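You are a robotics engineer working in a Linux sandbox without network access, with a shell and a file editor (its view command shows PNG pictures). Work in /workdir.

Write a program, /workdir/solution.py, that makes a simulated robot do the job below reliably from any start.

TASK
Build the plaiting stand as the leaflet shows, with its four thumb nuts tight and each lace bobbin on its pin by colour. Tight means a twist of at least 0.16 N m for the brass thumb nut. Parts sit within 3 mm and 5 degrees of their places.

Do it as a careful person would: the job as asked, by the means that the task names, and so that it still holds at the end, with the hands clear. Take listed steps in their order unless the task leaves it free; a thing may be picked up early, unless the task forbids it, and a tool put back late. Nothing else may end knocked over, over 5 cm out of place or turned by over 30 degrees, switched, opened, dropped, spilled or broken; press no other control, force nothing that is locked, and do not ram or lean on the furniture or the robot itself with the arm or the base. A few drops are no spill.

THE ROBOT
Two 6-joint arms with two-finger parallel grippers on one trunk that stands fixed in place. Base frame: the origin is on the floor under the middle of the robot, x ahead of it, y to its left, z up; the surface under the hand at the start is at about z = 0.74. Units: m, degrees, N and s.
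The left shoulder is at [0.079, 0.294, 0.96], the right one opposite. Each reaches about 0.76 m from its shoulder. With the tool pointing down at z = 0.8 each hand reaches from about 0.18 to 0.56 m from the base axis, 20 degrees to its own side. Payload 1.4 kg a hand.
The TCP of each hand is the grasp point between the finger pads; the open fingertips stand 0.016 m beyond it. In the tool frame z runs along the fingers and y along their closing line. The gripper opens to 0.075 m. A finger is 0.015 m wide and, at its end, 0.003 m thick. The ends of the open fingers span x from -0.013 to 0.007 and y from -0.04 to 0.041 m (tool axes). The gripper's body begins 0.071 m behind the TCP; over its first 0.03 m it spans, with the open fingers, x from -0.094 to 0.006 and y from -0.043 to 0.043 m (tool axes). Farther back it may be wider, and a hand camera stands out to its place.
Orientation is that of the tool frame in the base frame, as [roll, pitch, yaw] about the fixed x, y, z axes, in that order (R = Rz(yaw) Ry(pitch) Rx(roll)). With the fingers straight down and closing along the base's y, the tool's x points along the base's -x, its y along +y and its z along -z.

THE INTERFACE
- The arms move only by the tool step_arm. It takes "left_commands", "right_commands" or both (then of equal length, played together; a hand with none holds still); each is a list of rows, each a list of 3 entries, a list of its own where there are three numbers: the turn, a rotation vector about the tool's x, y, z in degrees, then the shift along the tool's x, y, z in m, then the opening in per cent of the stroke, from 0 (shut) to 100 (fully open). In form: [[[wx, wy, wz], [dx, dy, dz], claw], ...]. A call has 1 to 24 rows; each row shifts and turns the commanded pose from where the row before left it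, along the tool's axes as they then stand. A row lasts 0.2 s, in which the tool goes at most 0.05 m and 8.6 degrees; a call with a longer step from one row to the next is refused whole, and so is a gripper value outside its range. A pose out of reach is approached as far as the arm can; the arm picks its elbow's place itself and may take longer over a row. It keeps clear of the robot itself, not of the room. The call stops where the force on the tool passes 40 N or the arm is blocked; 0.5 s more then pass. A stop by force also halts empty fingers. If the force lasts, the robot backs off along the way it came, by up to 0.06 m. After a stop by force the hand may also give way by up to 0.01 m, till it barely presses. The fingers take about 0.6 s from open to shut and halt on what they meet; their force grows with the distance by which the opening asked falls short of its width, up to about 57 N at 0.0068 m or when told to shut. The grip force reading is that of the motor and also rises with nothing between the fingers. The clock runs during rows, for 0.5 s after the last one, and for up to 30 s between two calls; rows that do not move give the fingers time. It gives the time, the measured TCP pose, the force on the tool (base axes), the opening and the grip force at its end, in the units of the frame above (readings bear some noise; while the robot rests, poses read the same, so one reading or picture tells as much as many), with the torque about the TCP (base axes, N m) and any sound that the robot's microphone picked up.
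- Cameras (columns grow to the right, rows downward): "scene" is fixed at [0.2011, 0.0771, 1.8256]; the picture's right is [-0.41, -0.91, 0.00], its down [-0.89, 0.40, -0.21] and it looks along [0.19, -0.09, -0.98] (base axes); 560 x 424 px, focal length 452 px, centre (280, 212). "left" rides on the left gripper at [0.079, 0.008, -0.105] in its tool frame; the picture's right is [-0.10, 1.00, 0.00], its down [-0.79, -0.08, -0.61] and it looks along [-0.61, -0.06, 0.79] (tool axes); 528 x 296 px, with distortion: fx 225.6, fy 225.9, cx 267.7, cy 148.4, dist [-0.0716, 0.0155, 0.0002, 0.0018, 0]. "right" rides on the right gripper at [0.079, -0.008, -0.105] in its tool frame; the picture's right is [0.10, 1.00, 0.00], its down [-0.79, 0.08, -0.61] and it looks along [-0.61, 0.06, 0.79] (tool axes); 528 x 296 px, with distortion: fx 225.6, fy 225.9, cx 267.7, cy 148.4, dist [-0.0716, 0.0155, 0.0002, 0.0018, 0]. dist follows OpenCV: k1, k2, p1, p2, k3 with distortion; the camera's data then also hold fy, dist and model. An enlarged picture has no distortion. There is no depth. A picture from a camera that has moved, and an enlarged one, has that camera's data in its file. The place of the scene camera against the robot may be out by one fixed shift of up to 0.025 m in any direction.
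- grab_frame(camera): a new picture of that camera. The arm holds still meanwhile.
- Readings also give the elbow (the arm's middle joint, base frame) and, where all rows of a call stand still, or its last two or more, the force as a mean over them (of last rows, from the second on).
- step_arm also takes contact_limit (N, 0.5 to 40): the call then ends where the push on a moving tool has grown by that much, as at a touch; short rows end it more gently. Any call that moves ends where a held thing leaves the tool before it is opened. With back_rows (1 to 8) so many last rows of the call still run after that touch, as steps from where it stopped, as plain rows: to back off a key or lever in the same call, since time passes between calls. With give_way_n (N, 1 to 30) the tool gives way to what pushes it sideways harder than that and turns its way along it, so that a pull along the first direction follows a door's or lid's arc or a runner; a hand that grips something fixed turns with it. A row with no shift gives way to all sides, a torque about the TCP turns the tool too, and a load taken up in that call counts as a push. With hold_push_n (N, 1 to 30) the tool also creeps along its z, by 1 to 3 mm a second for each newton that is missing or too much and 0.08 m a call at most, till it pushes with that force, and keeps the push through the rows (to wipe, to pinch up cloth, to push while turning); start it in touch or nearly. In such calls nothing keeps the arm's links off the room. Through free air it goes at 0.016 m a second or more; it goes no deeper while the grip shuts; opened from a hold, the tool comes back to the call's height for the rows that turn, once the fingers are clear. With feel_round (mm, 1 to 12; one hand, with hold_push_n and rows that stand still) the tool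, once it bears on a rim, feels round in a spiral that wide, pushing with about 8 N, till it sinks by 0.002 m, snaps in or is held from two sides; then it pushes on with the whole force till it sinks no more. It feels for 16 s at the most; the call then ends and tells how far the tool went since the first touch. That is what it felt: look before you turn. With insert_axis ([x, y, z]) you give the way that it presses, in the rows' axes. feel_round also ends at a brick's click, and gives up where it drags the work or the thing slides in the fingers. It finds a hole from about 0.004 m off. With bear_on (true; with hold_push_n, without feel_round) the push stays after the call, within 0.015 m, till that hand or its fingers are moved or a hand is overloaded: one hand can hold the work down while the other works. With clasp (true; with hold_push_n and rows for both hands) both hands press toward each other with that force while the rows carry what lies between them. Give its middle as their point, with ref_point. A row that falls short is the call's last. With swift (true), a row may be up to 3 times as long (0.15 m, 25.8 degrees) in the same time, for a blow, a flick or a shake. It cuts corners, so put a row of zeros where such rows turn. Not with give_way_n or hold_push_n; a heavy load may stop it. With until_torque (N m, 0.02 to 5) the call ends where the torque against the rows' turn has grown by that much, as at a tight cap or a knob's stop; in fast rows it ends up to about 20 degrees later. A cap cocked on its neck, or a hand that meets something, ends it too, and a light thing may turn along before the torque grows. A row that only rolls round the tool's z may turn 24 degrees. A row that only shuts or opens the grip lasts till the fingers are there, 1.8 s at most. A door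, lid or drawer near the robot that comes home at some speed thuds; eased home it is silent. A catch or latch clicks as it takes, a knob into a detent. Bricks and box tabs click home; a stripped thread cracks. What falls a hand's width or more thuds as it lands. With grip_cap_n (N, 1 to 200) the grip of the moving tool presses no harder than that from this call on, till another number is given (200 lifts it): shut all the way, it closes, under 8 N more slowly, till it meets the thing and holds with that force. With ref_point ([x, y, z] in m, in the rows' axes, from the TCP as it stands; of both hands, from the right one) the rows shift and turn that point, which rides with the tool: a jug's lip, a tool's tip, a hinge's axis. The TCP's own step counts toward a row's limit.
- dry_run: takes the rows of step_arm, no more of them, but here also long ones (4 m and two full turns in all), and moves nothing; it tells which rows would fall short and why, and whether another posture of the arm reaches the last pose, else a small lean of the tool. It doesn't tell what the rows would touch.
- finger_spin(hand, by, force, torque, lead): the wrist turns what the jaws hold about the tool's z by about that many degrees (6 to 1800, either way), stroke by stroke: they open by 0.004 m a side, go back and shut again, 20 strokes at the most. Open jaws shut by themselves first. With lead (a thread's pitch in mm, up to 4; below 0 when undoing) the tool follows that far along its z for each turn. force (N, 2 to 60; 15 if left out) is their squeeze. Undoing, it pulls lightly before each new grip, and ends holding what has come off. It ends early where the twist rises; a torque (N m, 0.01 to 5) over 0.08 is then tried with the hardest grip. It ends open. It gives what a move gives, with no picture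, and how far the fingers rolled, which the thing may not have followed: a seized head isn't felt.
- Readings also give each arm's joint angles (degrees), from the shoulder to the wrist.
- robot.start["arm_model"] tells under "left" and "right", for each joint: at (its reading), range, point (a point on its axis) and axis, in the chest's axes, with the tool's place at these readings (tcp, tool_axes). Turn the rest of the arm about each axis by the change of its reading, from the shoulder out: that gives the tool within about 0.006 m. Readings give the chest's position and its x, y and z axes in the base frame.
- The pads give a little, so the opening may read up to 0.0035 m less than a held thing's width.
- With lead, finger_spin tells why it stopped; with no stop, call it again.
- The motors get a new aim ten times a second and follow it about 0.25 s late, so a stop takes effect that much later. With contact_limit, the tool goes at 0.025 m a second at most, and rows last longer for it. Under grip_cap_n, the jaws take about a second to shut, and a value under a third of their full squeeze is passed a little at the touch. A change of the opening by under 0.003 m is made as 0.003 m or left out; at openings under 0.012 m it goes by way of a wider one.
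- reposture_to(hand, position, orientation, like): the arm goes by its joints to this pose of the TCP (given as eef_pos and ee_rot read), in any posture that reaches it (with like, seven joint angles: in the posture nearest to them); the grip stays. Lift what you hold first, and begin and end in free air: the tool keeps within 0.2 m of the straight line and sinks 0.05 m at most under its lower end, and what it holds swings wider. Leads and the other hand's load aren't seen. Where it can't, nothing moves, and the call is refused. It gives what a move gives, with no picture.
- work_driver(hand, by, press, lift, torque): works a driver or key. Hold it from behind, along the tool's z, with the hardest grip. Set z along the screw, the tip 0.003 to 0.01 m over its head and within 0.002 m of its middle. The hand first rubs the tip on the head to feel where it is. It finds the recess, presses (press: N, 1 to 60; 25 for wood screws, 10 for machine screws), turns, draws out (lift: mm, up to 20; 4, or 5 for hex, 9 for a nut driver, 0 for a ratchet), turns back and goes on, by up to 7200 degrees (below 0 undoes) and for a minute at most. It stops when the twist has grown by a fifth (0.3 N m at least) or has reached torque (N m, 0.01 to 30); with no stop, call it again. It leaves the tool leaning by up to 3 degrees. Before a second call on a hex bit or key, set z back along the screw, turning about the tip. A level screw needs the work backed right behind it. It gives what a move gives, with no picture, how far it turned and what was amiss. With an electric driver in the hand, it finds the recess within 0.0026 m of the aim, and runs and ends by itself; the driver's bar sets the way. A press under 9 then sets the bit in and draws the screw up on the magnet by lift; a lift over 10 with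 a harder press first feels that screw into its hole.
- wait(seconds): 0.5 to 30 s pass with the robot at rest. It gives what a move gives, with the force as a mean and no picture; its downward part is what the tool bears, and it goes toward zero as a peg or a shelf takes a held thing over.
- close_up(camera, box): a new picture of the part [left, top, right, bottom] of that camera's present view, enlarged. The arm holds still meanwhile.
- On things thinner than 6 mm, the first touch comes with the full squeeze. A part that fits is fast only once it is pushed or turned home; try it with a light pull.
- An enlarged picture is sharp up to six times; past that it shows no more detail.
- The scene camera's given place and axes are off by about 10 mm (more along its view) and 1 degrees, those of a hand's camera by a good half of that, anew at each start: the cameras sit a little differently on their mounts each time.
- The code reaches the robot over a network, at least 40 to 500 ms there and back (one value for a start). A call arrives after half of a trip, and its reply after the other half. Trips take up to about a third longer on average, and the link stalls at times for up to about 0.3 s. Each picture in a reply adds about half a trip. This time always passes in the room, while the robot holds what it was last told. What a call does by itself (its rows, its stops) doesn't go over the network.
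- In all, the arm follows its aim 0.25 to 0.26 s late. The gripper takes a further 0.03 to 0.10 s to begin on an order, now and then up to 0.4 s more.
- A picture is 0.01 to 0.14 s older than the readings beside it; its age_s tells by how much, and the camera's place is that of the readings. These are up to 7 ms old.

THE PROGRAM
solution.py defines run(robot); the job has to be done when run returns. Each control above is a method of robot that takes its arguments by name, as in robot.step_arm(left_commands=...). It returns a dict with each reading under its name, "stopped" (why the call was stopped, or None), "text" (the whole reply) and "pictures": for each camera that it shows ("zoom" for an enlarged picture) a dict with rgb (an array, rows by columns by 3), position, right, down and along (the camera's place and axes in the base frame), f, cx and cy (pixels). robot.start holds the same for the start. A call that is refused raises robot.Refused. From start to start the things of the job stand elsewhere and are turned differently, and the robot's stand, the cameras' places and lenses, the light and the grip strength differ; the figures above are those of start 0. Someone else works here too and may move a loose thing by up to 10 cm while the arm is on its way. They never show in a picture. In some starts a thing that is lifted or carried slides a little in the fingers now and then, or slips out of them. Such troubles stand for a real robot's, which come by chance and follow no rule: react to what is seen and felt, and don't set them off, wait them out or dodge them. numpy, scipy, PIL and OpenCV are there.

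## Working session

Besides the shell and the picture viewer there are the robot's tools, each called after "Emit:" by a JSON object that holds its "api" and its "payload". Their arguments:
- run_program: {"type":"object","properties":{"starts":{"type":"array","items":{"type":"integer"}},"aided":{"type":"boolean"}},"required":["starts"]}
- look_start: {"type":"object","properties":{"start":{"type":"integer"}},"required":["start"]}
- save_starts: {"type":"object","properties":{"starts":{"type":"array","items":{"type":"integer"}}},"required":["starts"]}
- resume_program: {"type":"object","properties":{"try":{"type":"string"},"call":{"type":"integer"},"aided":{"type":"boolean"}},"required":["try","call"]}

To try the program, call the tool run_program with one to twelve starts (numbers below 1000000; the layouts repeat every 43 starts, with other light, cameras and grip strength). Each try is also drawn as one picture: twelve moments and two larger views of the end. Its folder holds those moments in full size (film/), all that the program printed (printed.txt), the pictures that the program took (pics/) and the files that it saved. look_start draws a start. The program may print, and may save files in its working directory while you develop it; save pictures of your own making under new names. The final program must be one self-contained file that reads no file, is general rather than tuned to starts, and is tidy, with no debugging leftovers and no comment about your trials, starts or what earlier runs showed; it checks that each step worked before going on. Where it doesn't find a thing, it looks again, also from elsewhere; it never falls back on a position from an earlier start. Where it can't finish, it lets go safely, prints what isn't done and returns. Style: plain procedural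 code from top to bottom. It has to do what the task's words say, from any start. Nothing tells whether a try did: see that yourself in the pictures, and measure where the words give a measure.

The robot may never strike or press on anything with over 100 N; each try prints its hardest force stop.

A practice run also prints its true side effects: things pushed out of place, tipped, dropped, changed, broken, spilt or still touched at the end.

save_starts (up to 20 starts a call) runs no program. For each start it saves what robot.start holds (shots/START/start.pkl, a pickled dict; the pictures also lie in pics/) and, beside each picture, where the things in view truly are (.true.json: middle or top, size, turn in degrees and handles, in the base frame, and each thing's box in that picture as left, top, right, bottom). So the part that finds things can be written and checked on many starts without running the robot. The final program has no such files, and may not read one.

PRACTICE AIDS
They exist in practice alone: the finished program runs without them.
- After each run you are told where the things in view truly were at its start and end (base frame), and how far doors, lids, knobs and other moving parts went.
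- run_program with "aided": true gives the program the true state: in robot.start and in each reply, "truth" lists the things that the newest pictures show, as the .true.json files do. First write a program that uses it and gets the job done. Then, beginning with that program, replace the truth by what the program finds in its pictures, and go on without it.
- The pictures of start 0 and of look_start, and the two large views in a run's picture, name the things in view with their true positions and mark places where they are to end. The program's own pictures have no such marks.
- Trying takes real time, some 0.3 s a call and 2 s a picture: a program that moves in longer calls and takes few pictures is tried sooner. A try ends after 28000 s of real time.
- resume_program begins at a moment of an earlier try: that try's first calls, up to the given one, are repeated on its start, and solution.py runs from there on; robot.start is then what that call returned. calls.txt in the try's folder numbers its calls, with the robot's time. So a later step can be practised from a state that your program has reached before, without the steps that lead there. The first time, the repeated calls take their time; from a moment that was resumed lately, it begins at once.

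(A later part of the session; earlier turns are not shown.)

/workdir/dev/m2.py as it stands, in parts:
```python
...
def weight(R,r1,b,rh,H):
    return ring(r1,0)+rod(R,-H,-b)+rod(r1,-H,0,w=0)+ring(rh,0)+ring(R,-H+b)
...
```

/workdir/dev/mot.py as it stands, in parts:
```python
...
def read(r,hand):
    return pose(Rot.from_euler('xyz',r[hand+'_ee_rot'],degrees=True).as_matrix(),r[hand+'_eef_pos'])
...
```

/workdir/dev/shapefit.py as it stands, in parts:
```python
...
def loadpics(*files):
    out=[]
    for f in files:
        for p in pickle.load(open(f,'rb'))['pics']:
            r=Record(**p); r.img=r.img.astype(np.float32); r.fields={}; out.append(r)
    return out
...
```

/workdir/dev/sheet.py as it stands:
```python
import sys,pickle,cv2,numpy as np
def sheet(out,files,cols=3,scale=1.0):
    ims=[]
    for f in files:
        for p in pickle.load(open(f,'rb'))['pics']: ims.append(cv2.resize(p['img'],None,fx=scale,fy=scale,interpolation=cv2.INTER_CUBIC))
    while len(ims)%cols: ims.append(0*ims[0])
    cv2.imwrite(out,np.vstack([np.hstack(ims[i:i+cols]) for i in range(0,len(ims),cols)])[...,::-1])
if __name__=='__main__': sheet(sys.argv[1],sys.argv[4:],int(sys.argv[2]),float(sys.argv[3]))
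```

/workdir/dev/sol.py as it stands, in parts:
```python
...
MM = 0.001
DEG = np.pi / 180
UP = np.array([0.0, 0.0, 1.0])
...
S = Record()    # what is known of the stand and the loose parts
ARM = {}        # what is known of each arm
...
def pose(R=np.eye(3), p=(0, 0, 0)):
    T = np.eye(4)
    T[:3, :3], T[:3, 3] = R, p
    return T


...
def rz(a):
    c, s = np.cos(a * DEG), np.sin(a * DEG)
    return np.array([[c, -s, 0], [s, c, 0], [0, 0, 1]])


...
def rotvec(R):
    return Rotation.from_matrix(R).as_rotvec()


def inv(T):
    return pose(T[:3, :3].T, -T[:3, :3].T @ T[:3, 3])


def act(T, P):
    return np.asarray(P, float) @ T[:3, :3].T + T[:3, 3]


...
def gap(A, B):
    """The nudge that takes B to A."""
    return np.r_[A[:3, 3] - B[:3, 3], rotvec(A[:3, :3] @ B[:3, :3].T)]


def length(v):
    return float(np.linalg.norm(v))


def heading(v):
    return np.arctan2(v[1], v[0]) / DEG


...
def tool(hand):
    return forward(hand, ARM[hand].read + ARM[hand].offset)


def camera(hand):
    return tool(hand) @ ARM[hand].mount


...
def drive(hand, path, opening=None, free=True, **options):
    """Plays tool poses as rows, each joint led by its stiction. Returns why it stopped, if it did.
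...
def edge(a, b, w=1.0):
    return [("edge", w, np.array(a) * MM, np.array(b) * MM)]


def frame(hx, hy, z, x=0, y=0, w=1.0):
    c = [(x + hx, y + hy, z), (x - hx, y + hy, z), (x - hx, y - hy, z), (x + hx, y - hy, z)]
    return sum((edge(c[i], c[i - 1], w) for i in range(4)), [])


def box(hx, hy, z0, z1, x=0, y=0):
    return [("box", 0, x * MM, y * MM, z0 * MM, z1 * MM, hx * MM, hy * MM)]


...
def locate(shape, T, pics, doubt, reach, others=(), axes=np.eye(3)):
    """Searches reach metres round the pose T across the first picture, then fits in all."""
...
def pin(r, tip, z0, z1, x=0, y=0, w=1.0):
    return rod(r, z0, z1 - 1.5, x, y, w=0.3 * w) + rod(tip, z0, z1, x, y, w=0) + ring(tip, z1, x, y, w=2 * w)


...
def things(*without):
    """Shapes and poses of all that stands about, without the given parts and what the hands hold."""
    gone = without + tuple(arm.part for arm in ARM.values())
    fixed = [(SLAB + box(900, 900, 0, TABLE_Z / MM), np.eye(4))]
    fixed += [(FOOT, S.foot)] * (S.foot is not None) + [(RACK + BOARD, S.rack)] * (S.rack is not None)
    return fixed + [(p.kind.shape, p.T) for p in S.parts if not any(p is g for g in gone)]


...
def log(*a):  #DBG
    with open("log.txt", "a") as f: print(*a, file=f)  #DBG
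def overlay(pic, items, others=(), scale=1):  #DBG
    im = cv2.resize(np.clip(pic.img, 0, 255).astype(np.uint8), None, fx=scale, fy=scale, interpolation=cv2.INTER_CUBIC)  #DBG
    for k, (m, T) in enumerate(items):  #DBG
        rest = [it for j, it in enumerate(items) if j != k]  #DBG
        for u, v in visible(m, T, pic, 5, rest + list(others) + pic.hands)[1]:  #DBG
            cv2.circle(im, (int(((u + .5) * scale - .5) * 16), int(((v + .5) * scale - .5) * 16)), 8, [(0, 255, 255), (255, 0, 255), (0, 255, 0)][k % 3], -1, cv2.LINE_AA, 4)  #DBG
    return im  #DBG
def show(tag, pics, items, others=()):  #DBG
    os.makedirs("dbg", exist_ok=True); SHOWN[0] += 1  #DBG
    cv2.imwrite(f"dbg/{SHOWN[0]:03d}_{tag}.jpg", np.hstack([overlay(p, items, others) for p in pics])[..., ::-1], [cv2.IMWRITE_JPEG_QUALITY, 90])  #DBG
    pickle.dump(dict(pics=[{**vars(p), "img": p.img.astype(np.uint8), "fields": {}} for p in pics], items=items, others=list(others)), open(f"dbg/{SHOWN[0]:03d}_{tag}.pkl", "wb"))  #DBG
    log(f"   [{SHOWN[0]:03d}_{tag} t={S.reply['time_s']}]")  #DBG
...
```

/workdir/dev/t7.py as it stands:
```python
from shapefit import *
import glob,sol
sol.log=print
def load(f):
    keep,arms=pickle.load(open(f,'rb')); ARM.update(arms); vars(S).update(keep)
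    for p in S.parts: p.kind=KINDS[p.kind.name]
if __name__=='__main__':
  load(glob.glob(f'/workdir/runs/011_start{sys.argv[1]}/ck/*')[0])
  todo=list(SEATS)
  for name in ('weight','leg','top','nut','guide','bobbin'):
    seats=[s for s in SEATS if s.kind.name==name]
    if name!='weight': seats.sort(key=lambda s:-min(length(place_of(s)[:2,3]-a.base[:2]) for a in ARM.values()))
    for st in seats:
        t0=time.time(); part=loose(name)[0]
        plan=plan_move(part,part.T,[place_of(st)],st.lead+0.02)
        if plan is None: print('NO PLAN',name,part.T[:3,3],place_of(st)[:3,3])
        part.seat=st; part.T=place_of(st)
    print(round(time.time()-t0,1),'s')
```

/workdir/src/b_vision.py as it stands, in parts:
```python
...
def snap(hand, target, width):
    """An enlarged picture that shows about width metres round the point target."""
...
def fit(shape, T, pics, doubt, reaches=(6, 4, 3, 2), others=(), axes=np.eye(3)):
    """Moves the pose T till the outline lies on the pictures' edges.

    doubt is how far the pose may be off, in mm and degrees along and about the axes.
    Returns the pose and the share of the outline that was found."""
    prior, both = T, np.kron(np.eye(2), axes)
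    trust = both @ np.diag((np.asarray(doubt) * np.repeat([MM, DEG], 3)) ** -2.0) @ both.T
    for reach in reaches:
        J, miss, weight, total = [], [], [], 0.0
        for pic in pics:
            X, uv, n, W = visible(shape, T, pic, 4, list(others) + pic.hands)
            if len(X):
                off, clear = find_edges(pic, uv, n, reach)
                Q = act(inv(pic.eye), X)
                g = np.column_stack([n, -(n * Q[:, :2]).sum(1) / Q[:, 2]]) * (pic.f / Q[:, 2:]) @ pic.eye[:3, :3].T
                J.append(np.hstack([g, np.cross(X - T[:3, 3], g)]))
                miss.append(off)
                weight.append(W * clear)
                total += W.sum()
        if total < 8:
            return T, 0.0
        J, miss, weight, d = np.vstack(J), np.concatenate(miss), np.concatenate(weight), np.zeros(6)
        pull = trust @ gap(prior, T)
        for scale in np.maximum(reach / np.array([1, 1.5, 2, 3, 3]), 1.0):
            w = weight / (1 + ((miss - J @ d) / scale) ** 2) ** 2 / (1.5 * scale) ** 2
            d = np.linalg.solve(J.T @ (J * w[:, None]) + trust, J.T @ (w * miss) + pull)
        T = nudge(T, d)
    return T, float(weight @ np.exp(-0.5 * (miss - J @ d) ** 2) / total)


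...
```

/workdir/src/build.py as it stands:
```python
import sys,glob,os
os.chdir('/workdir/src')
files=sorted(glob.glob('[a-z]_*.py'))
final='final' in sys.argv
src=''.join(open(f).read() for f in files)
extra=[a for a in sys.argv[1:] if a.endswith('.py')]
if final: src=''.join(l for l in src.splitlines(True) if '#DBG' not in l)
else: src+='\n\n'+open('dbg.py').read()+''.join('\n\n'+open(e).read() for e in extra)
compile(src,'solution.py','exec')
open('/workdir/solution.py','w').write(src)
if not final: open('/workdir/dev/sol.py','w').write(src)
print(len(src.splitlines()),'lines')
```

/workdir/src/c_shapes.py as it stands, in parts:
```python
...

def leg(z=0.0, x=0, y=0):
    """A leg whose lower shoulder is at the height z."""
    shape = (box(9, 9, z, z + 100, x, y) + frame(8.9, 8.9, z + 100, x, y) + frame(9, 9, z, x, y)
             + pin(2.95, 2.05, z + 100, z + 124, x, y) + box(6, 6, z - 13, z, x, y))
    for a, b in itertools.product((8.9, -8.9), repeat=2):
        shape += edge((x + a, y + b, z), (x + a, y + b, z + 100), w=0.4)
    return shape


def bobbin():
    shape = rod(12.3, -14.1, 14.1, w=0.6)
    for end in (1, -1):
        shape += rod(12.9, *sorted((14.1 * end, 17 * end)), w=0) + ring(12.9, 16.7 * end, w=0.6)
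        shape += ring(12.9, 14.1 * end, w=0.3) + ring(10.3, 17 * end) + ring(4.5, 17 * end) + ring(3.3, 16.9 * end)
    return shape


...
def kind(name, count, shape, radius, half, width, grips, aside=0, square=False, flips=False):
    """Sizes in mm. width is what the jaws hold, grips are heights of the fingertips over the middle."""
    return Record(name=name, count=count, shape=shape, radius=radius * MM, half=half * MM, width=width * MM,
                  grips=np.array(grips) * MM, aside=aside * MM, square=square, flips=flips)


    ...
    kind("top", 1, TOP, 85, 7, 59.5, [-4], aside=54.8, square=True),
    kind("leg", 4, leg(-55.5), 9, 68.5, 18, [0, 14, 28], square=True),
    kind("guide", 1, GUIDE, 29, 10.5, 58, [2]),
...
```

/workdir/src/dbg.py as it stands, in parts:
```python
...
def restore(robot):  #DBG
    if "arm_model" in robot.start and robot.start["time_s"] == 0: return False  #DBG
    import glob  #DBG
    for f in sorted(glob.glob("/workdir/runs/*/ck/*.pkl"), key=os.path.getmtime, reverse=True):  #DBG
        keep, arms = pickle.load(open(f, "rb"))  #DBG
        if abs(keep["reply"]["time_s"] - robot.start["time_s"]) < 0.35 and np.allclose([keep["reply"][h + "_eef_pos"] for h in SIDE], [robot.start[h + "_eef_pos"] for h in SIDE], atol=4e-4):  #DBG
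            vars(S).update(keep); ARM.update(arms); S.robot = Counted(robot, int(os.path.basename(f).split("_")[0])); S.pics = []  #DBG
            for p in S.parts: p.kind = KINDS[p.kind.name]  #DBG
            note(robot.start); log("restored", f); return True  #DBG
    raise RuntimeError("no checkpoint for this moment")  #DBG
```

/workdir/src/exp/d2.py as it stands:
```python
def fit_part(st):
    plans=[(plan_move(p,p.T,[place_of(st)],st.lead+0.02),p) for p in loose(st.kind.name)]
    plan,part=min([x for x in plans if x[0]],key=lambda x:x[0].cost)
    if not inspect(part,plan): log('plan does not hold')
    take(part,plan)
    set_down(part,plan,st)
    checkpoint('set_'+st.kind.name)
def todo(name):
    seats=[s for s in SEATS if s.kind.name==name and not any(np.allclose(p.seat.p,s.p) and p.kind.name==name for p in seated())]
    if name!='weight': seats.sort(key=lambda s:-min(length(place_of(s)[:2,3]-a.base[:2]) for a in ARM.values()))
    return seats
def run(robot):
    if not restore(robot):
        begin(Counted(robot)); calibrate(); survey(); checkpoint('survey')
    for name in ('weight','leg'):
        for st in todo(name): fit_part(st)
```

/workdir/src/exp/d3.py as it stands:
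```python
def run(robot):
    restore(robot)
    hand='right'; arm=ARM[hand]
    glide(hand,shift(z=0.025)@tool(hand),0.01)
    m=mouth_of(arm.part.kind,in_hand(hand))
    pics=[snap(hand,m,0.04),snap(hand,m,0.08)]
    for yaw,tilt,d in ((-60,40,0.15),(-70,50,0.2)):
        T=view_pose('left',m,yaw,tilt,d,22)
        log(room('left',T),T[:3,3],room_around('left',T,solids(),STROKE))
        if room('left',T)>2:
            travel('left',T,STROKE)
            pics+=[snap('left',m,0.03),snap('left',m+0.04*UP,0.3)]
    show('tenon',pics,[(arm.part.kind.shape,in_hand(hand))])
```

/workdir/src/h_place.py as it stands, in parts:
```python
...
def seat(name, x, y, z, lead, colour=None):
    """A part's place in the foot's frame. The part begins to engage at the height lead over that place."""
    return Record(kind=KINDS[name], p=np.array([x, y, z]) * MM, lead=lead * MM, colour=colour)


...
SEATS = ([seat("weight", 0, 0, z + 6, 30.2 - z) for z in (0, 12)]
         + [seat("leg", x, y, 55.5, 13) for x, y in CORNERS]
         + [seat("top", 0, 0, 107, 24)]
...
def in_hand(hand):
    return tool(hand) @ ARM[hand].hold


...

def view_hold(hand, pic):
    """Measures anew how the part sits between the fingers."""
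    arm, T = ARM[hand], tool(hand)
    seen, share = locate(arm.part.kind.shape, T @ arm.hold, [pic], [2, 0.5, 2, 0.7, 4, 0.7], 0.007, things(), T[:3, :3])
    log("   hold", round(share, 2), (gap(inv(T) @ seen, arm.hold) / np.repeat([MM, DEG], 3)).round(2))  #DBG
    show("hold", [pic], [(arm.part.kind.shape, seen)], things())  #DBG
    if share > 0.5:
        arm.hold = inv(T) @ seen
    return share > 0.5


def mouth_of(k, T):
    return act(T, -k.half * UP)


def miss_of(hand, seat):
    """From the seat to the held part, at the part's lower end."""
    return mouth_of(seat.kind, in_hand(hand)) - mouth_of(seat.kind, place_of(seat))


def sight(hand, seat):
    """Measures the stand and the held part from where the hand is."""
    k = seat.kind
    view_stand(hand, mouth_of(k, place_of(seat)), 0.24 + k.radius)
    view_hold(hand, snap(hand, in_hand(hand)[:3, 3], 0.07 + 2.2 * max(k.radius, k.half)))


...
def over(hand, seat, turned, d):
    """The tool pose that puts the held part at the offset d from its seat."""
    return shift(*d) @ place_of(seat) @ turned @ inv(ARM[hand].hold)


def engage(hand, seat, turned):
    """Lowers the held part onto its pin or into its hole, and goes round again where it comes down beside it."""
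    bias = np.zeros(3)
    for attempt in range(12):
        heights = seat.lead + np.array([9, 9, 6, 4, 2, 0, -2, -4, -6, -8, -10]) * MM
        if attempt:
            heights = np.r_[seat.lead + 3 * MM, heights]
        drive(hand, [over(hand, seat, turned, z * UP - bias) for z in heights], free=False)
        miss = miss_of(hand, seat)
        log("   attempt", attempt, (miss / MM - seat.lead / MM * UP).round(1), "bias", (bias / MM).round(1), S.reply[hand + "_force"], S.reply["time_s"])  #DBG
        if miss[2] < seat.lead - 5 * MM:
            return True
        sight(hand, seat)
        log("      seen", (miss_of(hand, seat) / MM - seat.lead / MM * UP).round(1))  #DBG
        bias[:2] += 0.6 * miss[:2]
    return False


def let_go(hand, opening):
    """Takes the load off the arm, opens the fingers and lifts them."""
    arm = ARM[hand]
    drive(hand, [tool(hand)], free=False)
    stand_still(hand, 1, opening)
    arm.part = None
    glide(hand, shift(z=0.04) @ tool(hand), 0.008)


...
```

View /tmp/a.png

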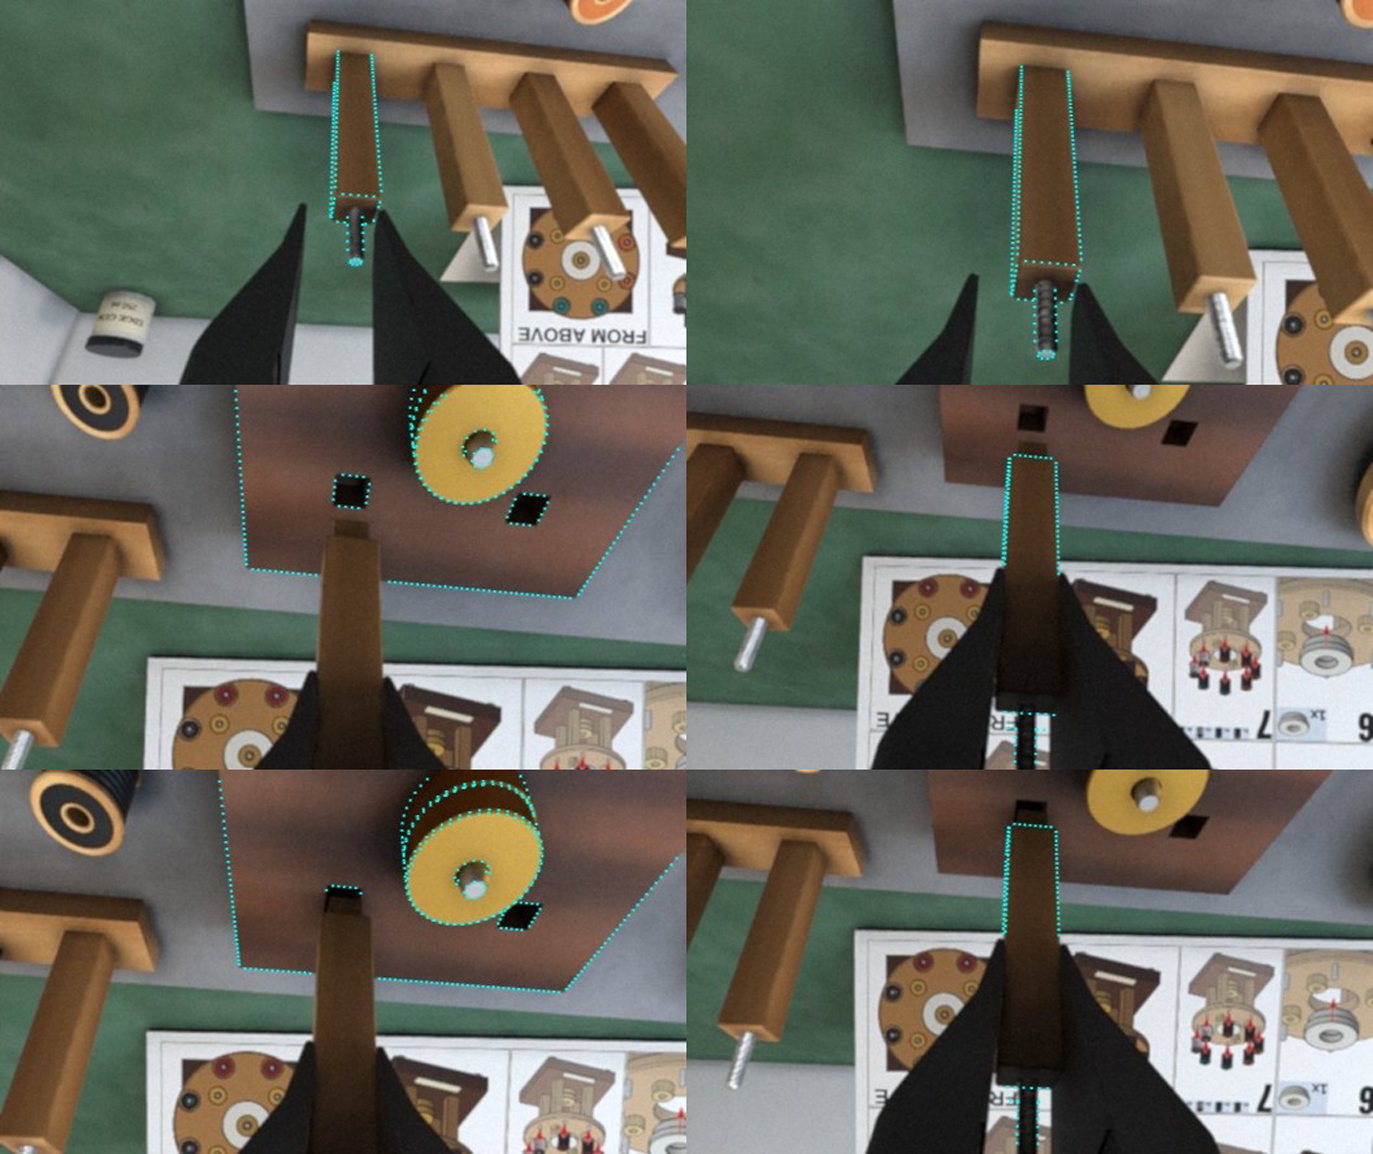

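```bash
cd /workdir/runs; ls 021*/ck; sed -n '116,120p' 021*/calls.txt; cat 022*/calls.txt | tail -3; head -3 021*/calls.txt
```

```text
118_hover_leg.pkl
116 211.6 s close_up
117 211.8 s close_up
118 213.2 s wait
119 216.1 s step_arm
120 216.2 s close_up
116 211.6 s close_up
117 211.8 s close_up
118 213.2 s wait
1 2.9 s step_arm
2 5.2 s step_arm
3 5.3 s close_up
```

```bash
cd /workdir/src; sed -i 's/atol=4e-4/atol=4e-3/; s/log("restored", f)/log("restored", f, [np.subtract(keep["reply"][h + "_eef_pos"], robot.start[h + "_eef_pos"]) \/ MM for h in SIDE])/' dbg.py; python3 build.py exp/d3.py
```

```text
1413 lines
```

Emit:
{"api": "resume_program", "payload": {"try": "021_start17", "call": 118}}

```text
start 17: the program crashed; ended at 219 s after 4 calls; force stops 0; side effects: plait leg3 is still touched; picture: runs/023_start17/film.png
truly, at the start (base frame, m): plaiting stand foot middle [0.445, 0.065, 0.784], turned -90.0 degrees; brass counterweight middle [0.259, -0.048, 0.76], turned 125.0 degrees; brass counterweight middle [0.322, -0.097, 0.76], turned -17.0 degrees; stand leg middle [0.53, -0.08, 0.823], turned -90.0 degrees; stand leg middle [0.53, -0.132, 0.823], turned -90.0 degrees; stand leg middle [0.53, -0.184, 0.823], turned -90.0 degrees; stand leg middle [0.53, -0.236, 0.823], turned -90.0 degrees; round stand top middle [0.47, 0.295, 0.784], turned -90.0 degrees; white lace guide middle [0.3, 0.12, 0.764], turned -90.0 degrees; red lace bobbin middle [0.375, -0.127, 0.771], turned -90.0 degrees; red lace bobbin middle [0.445, -0.184, 0.771], turned -90.0 degrees; black lace bobbin middle [0.454, -0.054, 0.771], turned 41.0 degrees; black lace bobbin middle [0.395, -0.335, 0.757], turned 179.0 degrees; teal lace bobbin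 middle [0.449, -0.288, 0.771], turned 92.0 degrees; teal lace bobbin middle [0.375, -0.07, 0.771], turned -90.0 degrees; orange lace bobbin middle [0.351, -0.173, 0.771], turned 96.0 degrees
truly, at the end (base frame, m): plaiting stand foot middle [0.445, 0.065, 0.784], turned -90.0 degrees; brass counterweight middle [0.445, 0.065, 0.803], turned 170.0 degrees; brass counterweight middle [0.445, 0.065, 0.791], turned 13.0 degrees; stand leg middle [0.53, -0.08, 0.823], turned -90.0 degrees; stand leg middle [0.53, -0.132, 0.823], turned -90.0 degrees; stand leg middle [0.53, -0.184, 0.823], turned -90.0 degrees; stand leg middle [0.482, 0.025, 0.896], turned -91.0 degrees; round stand top middle [0.47, 0.295, 0.784], turned -90.0 degrees; white lace guide middle [0.3, 0.12, 0.764], turned -90.0 degrees; red lace bobbin middle [0.375, -0.127, 0.771], turned -90.0 degrees; red lace bobbin middle [0.445, -0.184, 0.771], turned -90.0 degrees; black lace bobbin middle [0.454, -0.054, 0.771], turned 41.0 degrees; teal lace bobbin middle [0.449, -0.288, 0.771], turned 92.0 degrees; teal lace bobbin middle [0.375, -0.07, 0.771], turned -90.0 degrees; orange lace bobbin middle [0.351, -0.173, 0.771], turned 96.0 degrees; orange lace bobbin middle [0.475, -0.138, 0.771], turned 110.0 degrees
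Traceback (most recent call last):
  File "solution.py", line 1411, in run
    travel('left',T,STROKE)
    ~~~~~~^^^^^^^^^^^^^^^^^
  File "solution.py", line 741, in travel
    raise Trouble(f"the {hand} hand did not get through")
<run_path>.Trouble: the left hand did not get through
```

```bash
cd /workdir; cat runs/023*/log.txt; python3 dev/sheet.py /tmp/b.png 2 1.3 runs/023*/dbg/001*.pkl
```

```text
restored /workdir/runs/021_start17/ck/118_hover_leg.pkl [array([ 0.2, -0.1, -0.5]), array([0. , 0.1, 0.2])]
67.84377685413206 [0.472  0.023  0.8893] 0.03Traceback (most recent call last):
  File "/workdir/dev/sheet.py", line 8, in <module>
    if __name__=='__main__': sheet(sys.argv[1],sys.argv[4:],int(sys.argv[2]),float(sys.argv[3]))
                             ~~~~~^^^^^^^^^^^^^^^^^^^^^^^^^^^^^^^^^^^^^^^^^^^^^^^^^^^^^^^^^^^^^^
  File "/workdir/dev/sheet.py", line 5, in sheet
    for p in pickle.load(open(f,'rb'))['pics']: ims.append(cv2.resize(p['img'],None,fx=scale,fy=scale,interpolation=cv2.INTER_CUBIC))
                         ~~~~^^^^^^^^
FileNotFoundError: [Errno 2] No such file or directory: 'runs/023*/dbg/001*.pkl'
```

```bash
cd /workdir/src; sed -i 's/((-60,40,0.15),(-70,50,0.2))/((-75,45,0.27),)/' exp/d3.py; python3 build.py exp/d3.py
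```

```text
1413 lines
```

Emit:
{"api": "resume_program", "payload": {"try": "021_start17", "call": 118}}

```text
start 17: the program ran to its end; ended at 221 s after 6 calls; force stops 0; side effects: plait leg3 is still touched; picture: runs/024_start17/film.png
truly, at the start (base frame, m): plaiting stand foot middle [0.445, 0.065, 0.784], turned -90.0 degrees; brass counterweight middle [0.259, -0.048, 0.76], turned 125.0 degrees; brass counterweight middle [0.322, -0.097, 0.76], turned -17.0 degrees; stand leg middle [0.53, -0.08, 0.823], turned -90.0 degrees; stand leg middle [0.53, -0.132, 0.823], turned -90.0 degrees; stand leg middle [0.53, -0.184, 0.823], turned -90.0 degrees; stand leg middle [0.53, -0.236, 0.823], turned -90.0 degrees; round stand top middle [0.47, 0.295, 0.784], turned -90.0 degrees; white lace guide middle [0.3, 0.12, 0.764], turned -90.0 degrees; red lace bobbin middle [0.375, -0.127, 0.771], turned -90.0 degrees; red lace bobbin middle [0.445, -0.184, 0.771], turned -90.0 degrees; black lace bobbin middle [0.454, -0.054, 0.771], turned 41.0 degrees; black lace bobbin middle [0.395, -0.335, 0.757], turned 179.0 degrees; teal lace bobbin middle [0.449, -0.288, 0.771], turned 92.0 degrees; teal lace bobbin middle [0.375, -0.07, 0.771], turned -90.0 degrees; orange lace bobbin middle [0.351, -0.173, 0.771], turned 96.0 degrees
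truly, at the end (base frame, m): plaiting stand foot middle [0.445, 0.065, 0.784], turned -90.0 degrees; brass counterweight middle [0.445, 0.065, 0.803], turned 170.0 degrees; brass counterweight middle [0.445, 0.065, 0.791], turned 13.0 degrees; stand leg middle [0.53, -0.08, 0.823], turned -90.0 degrees; stand leg middle [0.53, -0.132, 0.823], turned -90.0 degrees; stand leg middle [0.53, -0.184, 0.823], turned -90.0 degrees; stand leg middle [0.481, 0.03, 0.896], turned -90.0 degrees; round stand top middle [0.47, 0.295, 0.784], turned -90.0 degrees; white lace guide middle [0.3, 0.12, 0.764], turned -90.0 degrees; red lace bobbin middle [0.375, -0.127, 0.771], turned -90.0 degrees; red lace bobbin middle [0.445, -0.184, 0.771], turned -90.0 degrees; black lace bobbin middle [0.454, -0.054, 0.771], turned 41.0 degrees; black lace bobbin middle [0.395, -0.335, 0.757], turned 179.0 degrees; teal lace bobbin middle [0.449, -0.288, 0.771], turned 92.0 degrees; teal lace bobbin middle [0.375, -0.07, 0.771], turned -90.0 degrees; orange lace bobbin middle [0.351, -0.173, 0.771], turned 96.0 degrees
```

```bash
cd /workdir; cat runs/024*/log.txt; python3 dev/sheet.py /tmp/b.png 2 1.3 runs/024*/dbg/001*.pkl
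```

```text
restored /workdir/runs/021_start17/ck/118_hover_leg.pkl [array([ 0.2, -0.1, -0.5]), array([0. , 0.1, 0.2])]
49.36118371610185 [0.4446 0.1297 0.9479] 0.03
   [001_tenon t=220.8]
```

View /tmp/b.png

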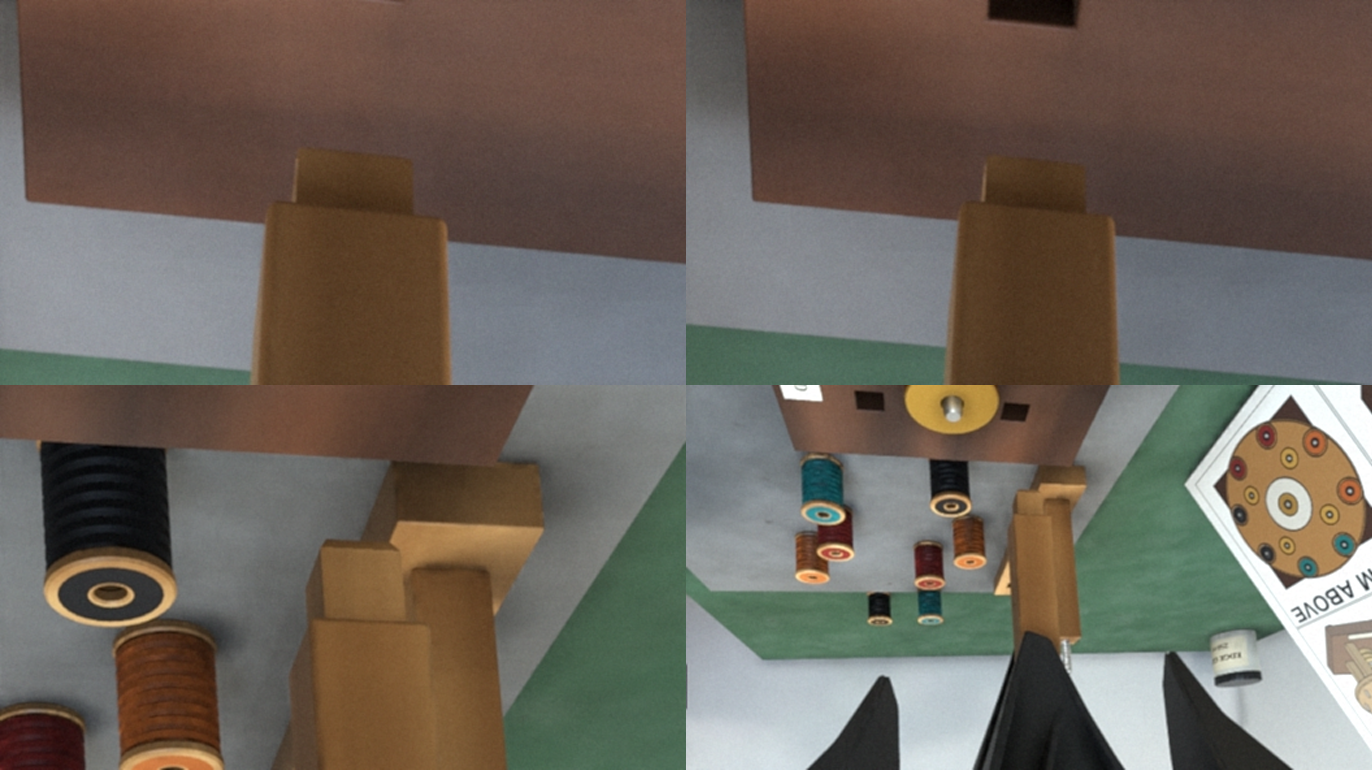

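```bash
cd /workdir/dev; cat > t8.py <<'E'
import sys
from t7 import *
load('/workdir/runs/021_start17/ck/118_hover_leg.pkl')
f=glob.glob('/workdir/runs/024*/dbg/001*.pkl')[0]
pics=loadpics(f); T=pickle.load(open(f,'rb'))['items'][0][1]
def lg(h=8.9,t=6,tl=12,c=5,tt=13):
    z=-55.5
    s=box(9,9,z,z+100)+frame(h,h,z+100)+frame(h,h,z)+pin(2.95,2.05,z+100,z+124)+box(6,6,z-12,z)+frame(c,c,z-tt)+box(5,5,z-13,z)
    for a,b in itertools.product((1,-1),repeat=2):
        s+=edge((a*h,b*h,z),(a*h,b*h,z+100),.4)+edge((a*t,b*t,z),(a*t,b*t,z-tl))
    return s
u=np.repeat([MM,DEG],3)
print('start',T[:3,3],(rotvec(T[:3,:3])/DEG))
out=[]
for name,ps in (('own',pics[:2]),('side',pics[2:])):
    for T0 in (T,pose(rz(heading(T[:3,0])),T[:3,3])):
        X,s=locate(lg(),T0,ps,[3,3,3,3,3,3],0.01)
        print(name,round(s,2),X[:3,3]/MM,rotvec(X[:3,:3])/DEG,act(X,[0,0,-.0685])/MM)
    out+=[overlay(p,[(lg(),X)],scale=1.3) for p in ps]
cv2.imwrite('/tmp/b.png',np.vstack([np.hstack(out[:2]),np.hstack(out[2:])])[...,::-1])
E
python3 t8.py
```

```text
start [0.4736 0.0326 0.9011] [-0.1462  3.4537 -0.5318]
own 0.74 [476.7151  32.4979 897.5197] [ 0.2099  4.2678 -0.9063] [471.6197  32.789  829.2101]
own 0.78 [473.3439  32.1857 897.7101] [ 0.5794  0.333  -1.2134] [472.9531  32.8826 829.2148]
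side 0.71 [471.1079  30.1127 898.8576] [ 2.1094  0.2455 -0.7244] [470.8303  32.6359 830.4047]
side 0.71 [471.0178  30.0095 898.8054] [ 2.1134  0.1332 -0.6714] [470.8734  32.5364 830.3522]
```

View /tmp/b.png

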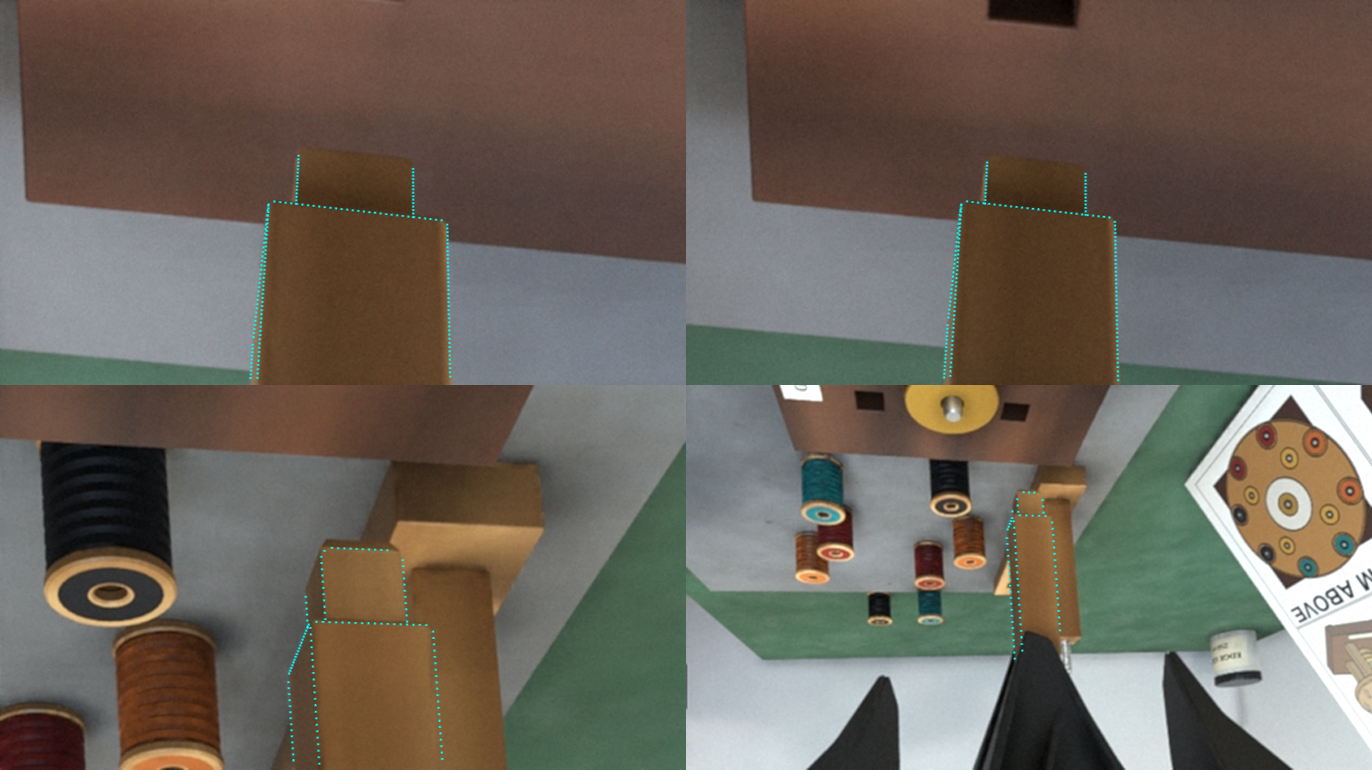

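```bash
cd /workdir/src; python3 - <<'E'
s=open('b_vision.py').read()
s=s.replace('''        pull = trust @ gap(prior, T)
        for scale in np.maximum(reach / np.array([1, 1.5, 2, 3, 3]), 1.0):
            w = weight / (1 + ((miss - J @ d) / scale) ** 2) ** 2 / (1.5 * scale) ** 2
''','''        pull = trust @ gap(prior, T)
        shared = max(0.3, 0.1 * MM * np.median(np.linalg.norm(J[:, :3], axis=1)))   # pixels of error common to all points
        for scale in np.maximum(reach / np.array([1, 1.5, 2, 3, 3]), 1.0):
            w = weight / (1 + ((miss - J @ d) / scale) ** 2) ** 2 / ((1.5 * scale) ** 2 + shared ** 2 * weight.sum())
''')
open('b_vision.py','w').write(s)
s=open('c_shapes.py').read()
a=s.index('def leg('); b=s.index('def bobbin')
s=s[:a]+'''def leg(z=0.0, x=0, y=0):
    """A leg whose lower shoulder is at the height z."""
    shape = (box(9, 9, z, z + 100, x, y) + frame(8.9, 8.9, z + 100, x, y) + frame(9, 9, z, x, y)
             + pin(2.95, 2.05, z + 100, z + 124, x, y) + box(6, 6, z - 12.5, z, x, y))
    for a, b in itertools.product((8.9, -8.9), repeat=2):
        shape += edge((x + a, y + b, z), (x + a, y + b, z + 100), w=0.4)
    return shape


def tenon(z):
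    return sum((edge((a, b, z), (a, b, z - 12.5)) for a, b in itertools.product((6, -6), repeat=2)), frame(6, 6, z - 12.5, w=0.5))


'''+s[b:]
s=s.replace('kind("leg", 4, leg(-55.5), 9, 68.5,','kind("leg", 4, leg(-55), 9, 69,')
open('c_shapes.py','w').write(s)
s=open('h_place.py').read()
s=s.replace('seat("leg", x, y, 55.5, 13)','seat("leg", x, y, 55, 14)')
a=s.index('def view_hold'); b=s.index('def mouth_of')
s=s[:a]+'''def view_hold(hand):
    """Measures anew how the part sits between the fingers."""
    arm, T = ARM[hand], tool(hand)
    k, held = arm.part.kind, in_hand(hand)
    shape, focus = (k.shape + tenon(-55), act(held, -0.045 * UP)) if k.name == "leg" else (k.shape, held[:3, 3])
    pic = snap(hand, focus, 0.085 + 2.2 * k.radius)
    seen, share = locate(shape, held, [pic], [1.2, 0.5, 1.2, 0.5, 0.8, 0.5], 0.007, things(), T[:3, :3])
    log("   hold", round(share, 2), (gap(inv(T) @ seen, arm.hold) / np.repeat([MM, DEG], 3)).round(2))  #DBG
    show("hold", [pic], [(shape, seen)], things())  #DBG
    if share > 0.5:
        arm.hold = inv(T) @ seen
    return share > 0.5


'''+s[b:]
s=s.replace("    view_hold(hand, snap(hand, in_hand(hand)[:3, 3], 0.07 + 2.2 * max(k.radius, k.half)))\n","    view_hold(hand)\n")
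a=s.index('def engage'); b=s.index('def let_go')
s=s[:a]+'''def depth_error(hand, seat):
    """How far the held part truly lies along the line of sight, given that it rests on the seat's rim."""
    ray = mouth_of(seat.kind, in_hand(hand)) - camera(hand)[:3, 3]
    ray /= length(ray)
    height = miss_of(hand, seat)[2] - seat.lead + 0.3 * MM
    return ray * np.clip(-height * ray[2] / (ray[2] ** 2 + 0.1), -5 * MM, 5 * MM)


def engage(hand, seat, turned):
    """Lowers the held part onto its pin or into its hole, and goes round again where it comes down beside it."""
    drift, unseen = np.zeros(3), np.zeros(3)
    for attempt in range(12):
        heights = seat.lead + np.array([3] * (attempt > 0) + [9, 9, 6, 4, 2, 0, -2, -4, -6, -8]) * MM
        drive(hand, [over(hand, seat, turned, z * UP - drift - unseen) for z in heights], free=False)
        miss = miss_of(hand, seat) + unseen
        log("   attempt", attempt, (miss / MM - seat.lead / MM * UP).round(1), "drift", (drift / MM).round(1), S.reply[hand + "_force"], S.reply["time_s"])  #DBG
        if miss[2] < seat.lead - 4.5 * MM:
            return True
        sight(hand, seat)
        unseen = depth_error(hand, seat)
        log("      seen", (miss_of(hand, seat) / MM - seat.lead / MM * UP).round(1), "unseen", (unseen / MM).round(1))  #DBG
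        drift[:2] += 0.5 * miss[:2]
    return False


'''+s[b:]
open('h_place.py','w').write(s)
E
sed -i "s/for name in ('weight','leg'):/for name in ('weight','leg','top'):/" exp/d2.py; python3 build.py exp/d2.py
```

```text
1431 lines
```

Emit:
{"api": "resume_program", "payload": {"try": "020_start17", "call": 104}}

```text
start 17: the program ran to its end; ended at 438 s after 161 calls; force stops 0; side effects: none; picture: runs/025_start17/film.png
truly, at the start (base frame, m): plaiting stand foot middle [0.445, 0.065, 0.784], turned -90.0 degrees; brass counterweight middle [0.259, -0.048, 0.76], turned 125.0 degrees; brass counterweight middle [0.322, -0.097, 0.76], turned -17.0 degrees; stand leg middle [0.53, -0.08, 0.823], turned -90.0 degrees; stand leg middle [0.53, -0.132, 0.823], turned -90.0 degrees; stand leg middle [0.53, -0.184, 0.823], turned -90.0 degrees; stand leg middle [0.53, -0.236, 0.823], turned -90.0 degrees; round stand top middle [0.47, 0.295, 0.784], turned -90.0 degrees; white lace guide middle [0.3, 0.12, 0.764], turned -90.0 degrees; red lace bobbin middle [0.375, -0.127, 0.771], turned -90.0 degrees; red lace bobbin middle [0.445, -0.184, 0.771], turned -90.0 degrees; black lace bobbin middle [0.454, -0.054, 0.771], turned 41.0 degrees; black lace bobbin middle [0.395, -0.335, 0.757], turned 179.0 degrees; teal lace bobbin middle [0.449, -0.288, 0.771], turned 92.0 degrees; teal lace bobbin middle [0.375, -0.07, 0.771], turned -90.0 degrees; orange lace bobbin middle [0.351, -0.173, 0.771], turned 96.0 degrees
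truly, at the end (base frame, m): plaiting stand foot middle [0.445, 0.065, 0.784], turned -90.0 degrees; brass counterweight middle [0.445, 0.065, 0.803], turned 170.0 degrees; brass counterweight middle [0.445, 0.066, 0.791], turned 13.0 degrees; stand leg middle [0.411, 0.099, 0.839], turned 0.0 degrees; stand leg middle [0.411, 0.031, 0.839], turned 0.0 degrees; stand leg middle [0.479, 0.099, 0.84], turned -91.0 degrees; stand leg middle [0.479, 0.031, 0.839], turned -90.0 degrees; round stand top middle [0.445, 0.066, 0.901], turned -90.0 degrees; white lace guide middle [0.3, 0.12, 0.764], turned -90.0 degrees; red lace bobbin middle [0.375, -0.127, 0.771], turned -90.0 degrees; red lace bobbin middle [0.445, -0.184, 0.771], turned -90.0 degrees; black lace bobbin middle [0.454, -0.054, 0.771], turned 41.0 degrees; black lace bobbin middle [0.395, -0.335, 0.757], turned 179.0 degrees; teal lace bobbin middle [0.449, -0.288, 0.771], turned 92.0 degrees; teal lace bobbin middle [0.375, -0.07, 0.771], turned -90.0 degrees; orange lace bobbin middle [0.351, -0.173, 0.771], turned 96.0 degrees
```

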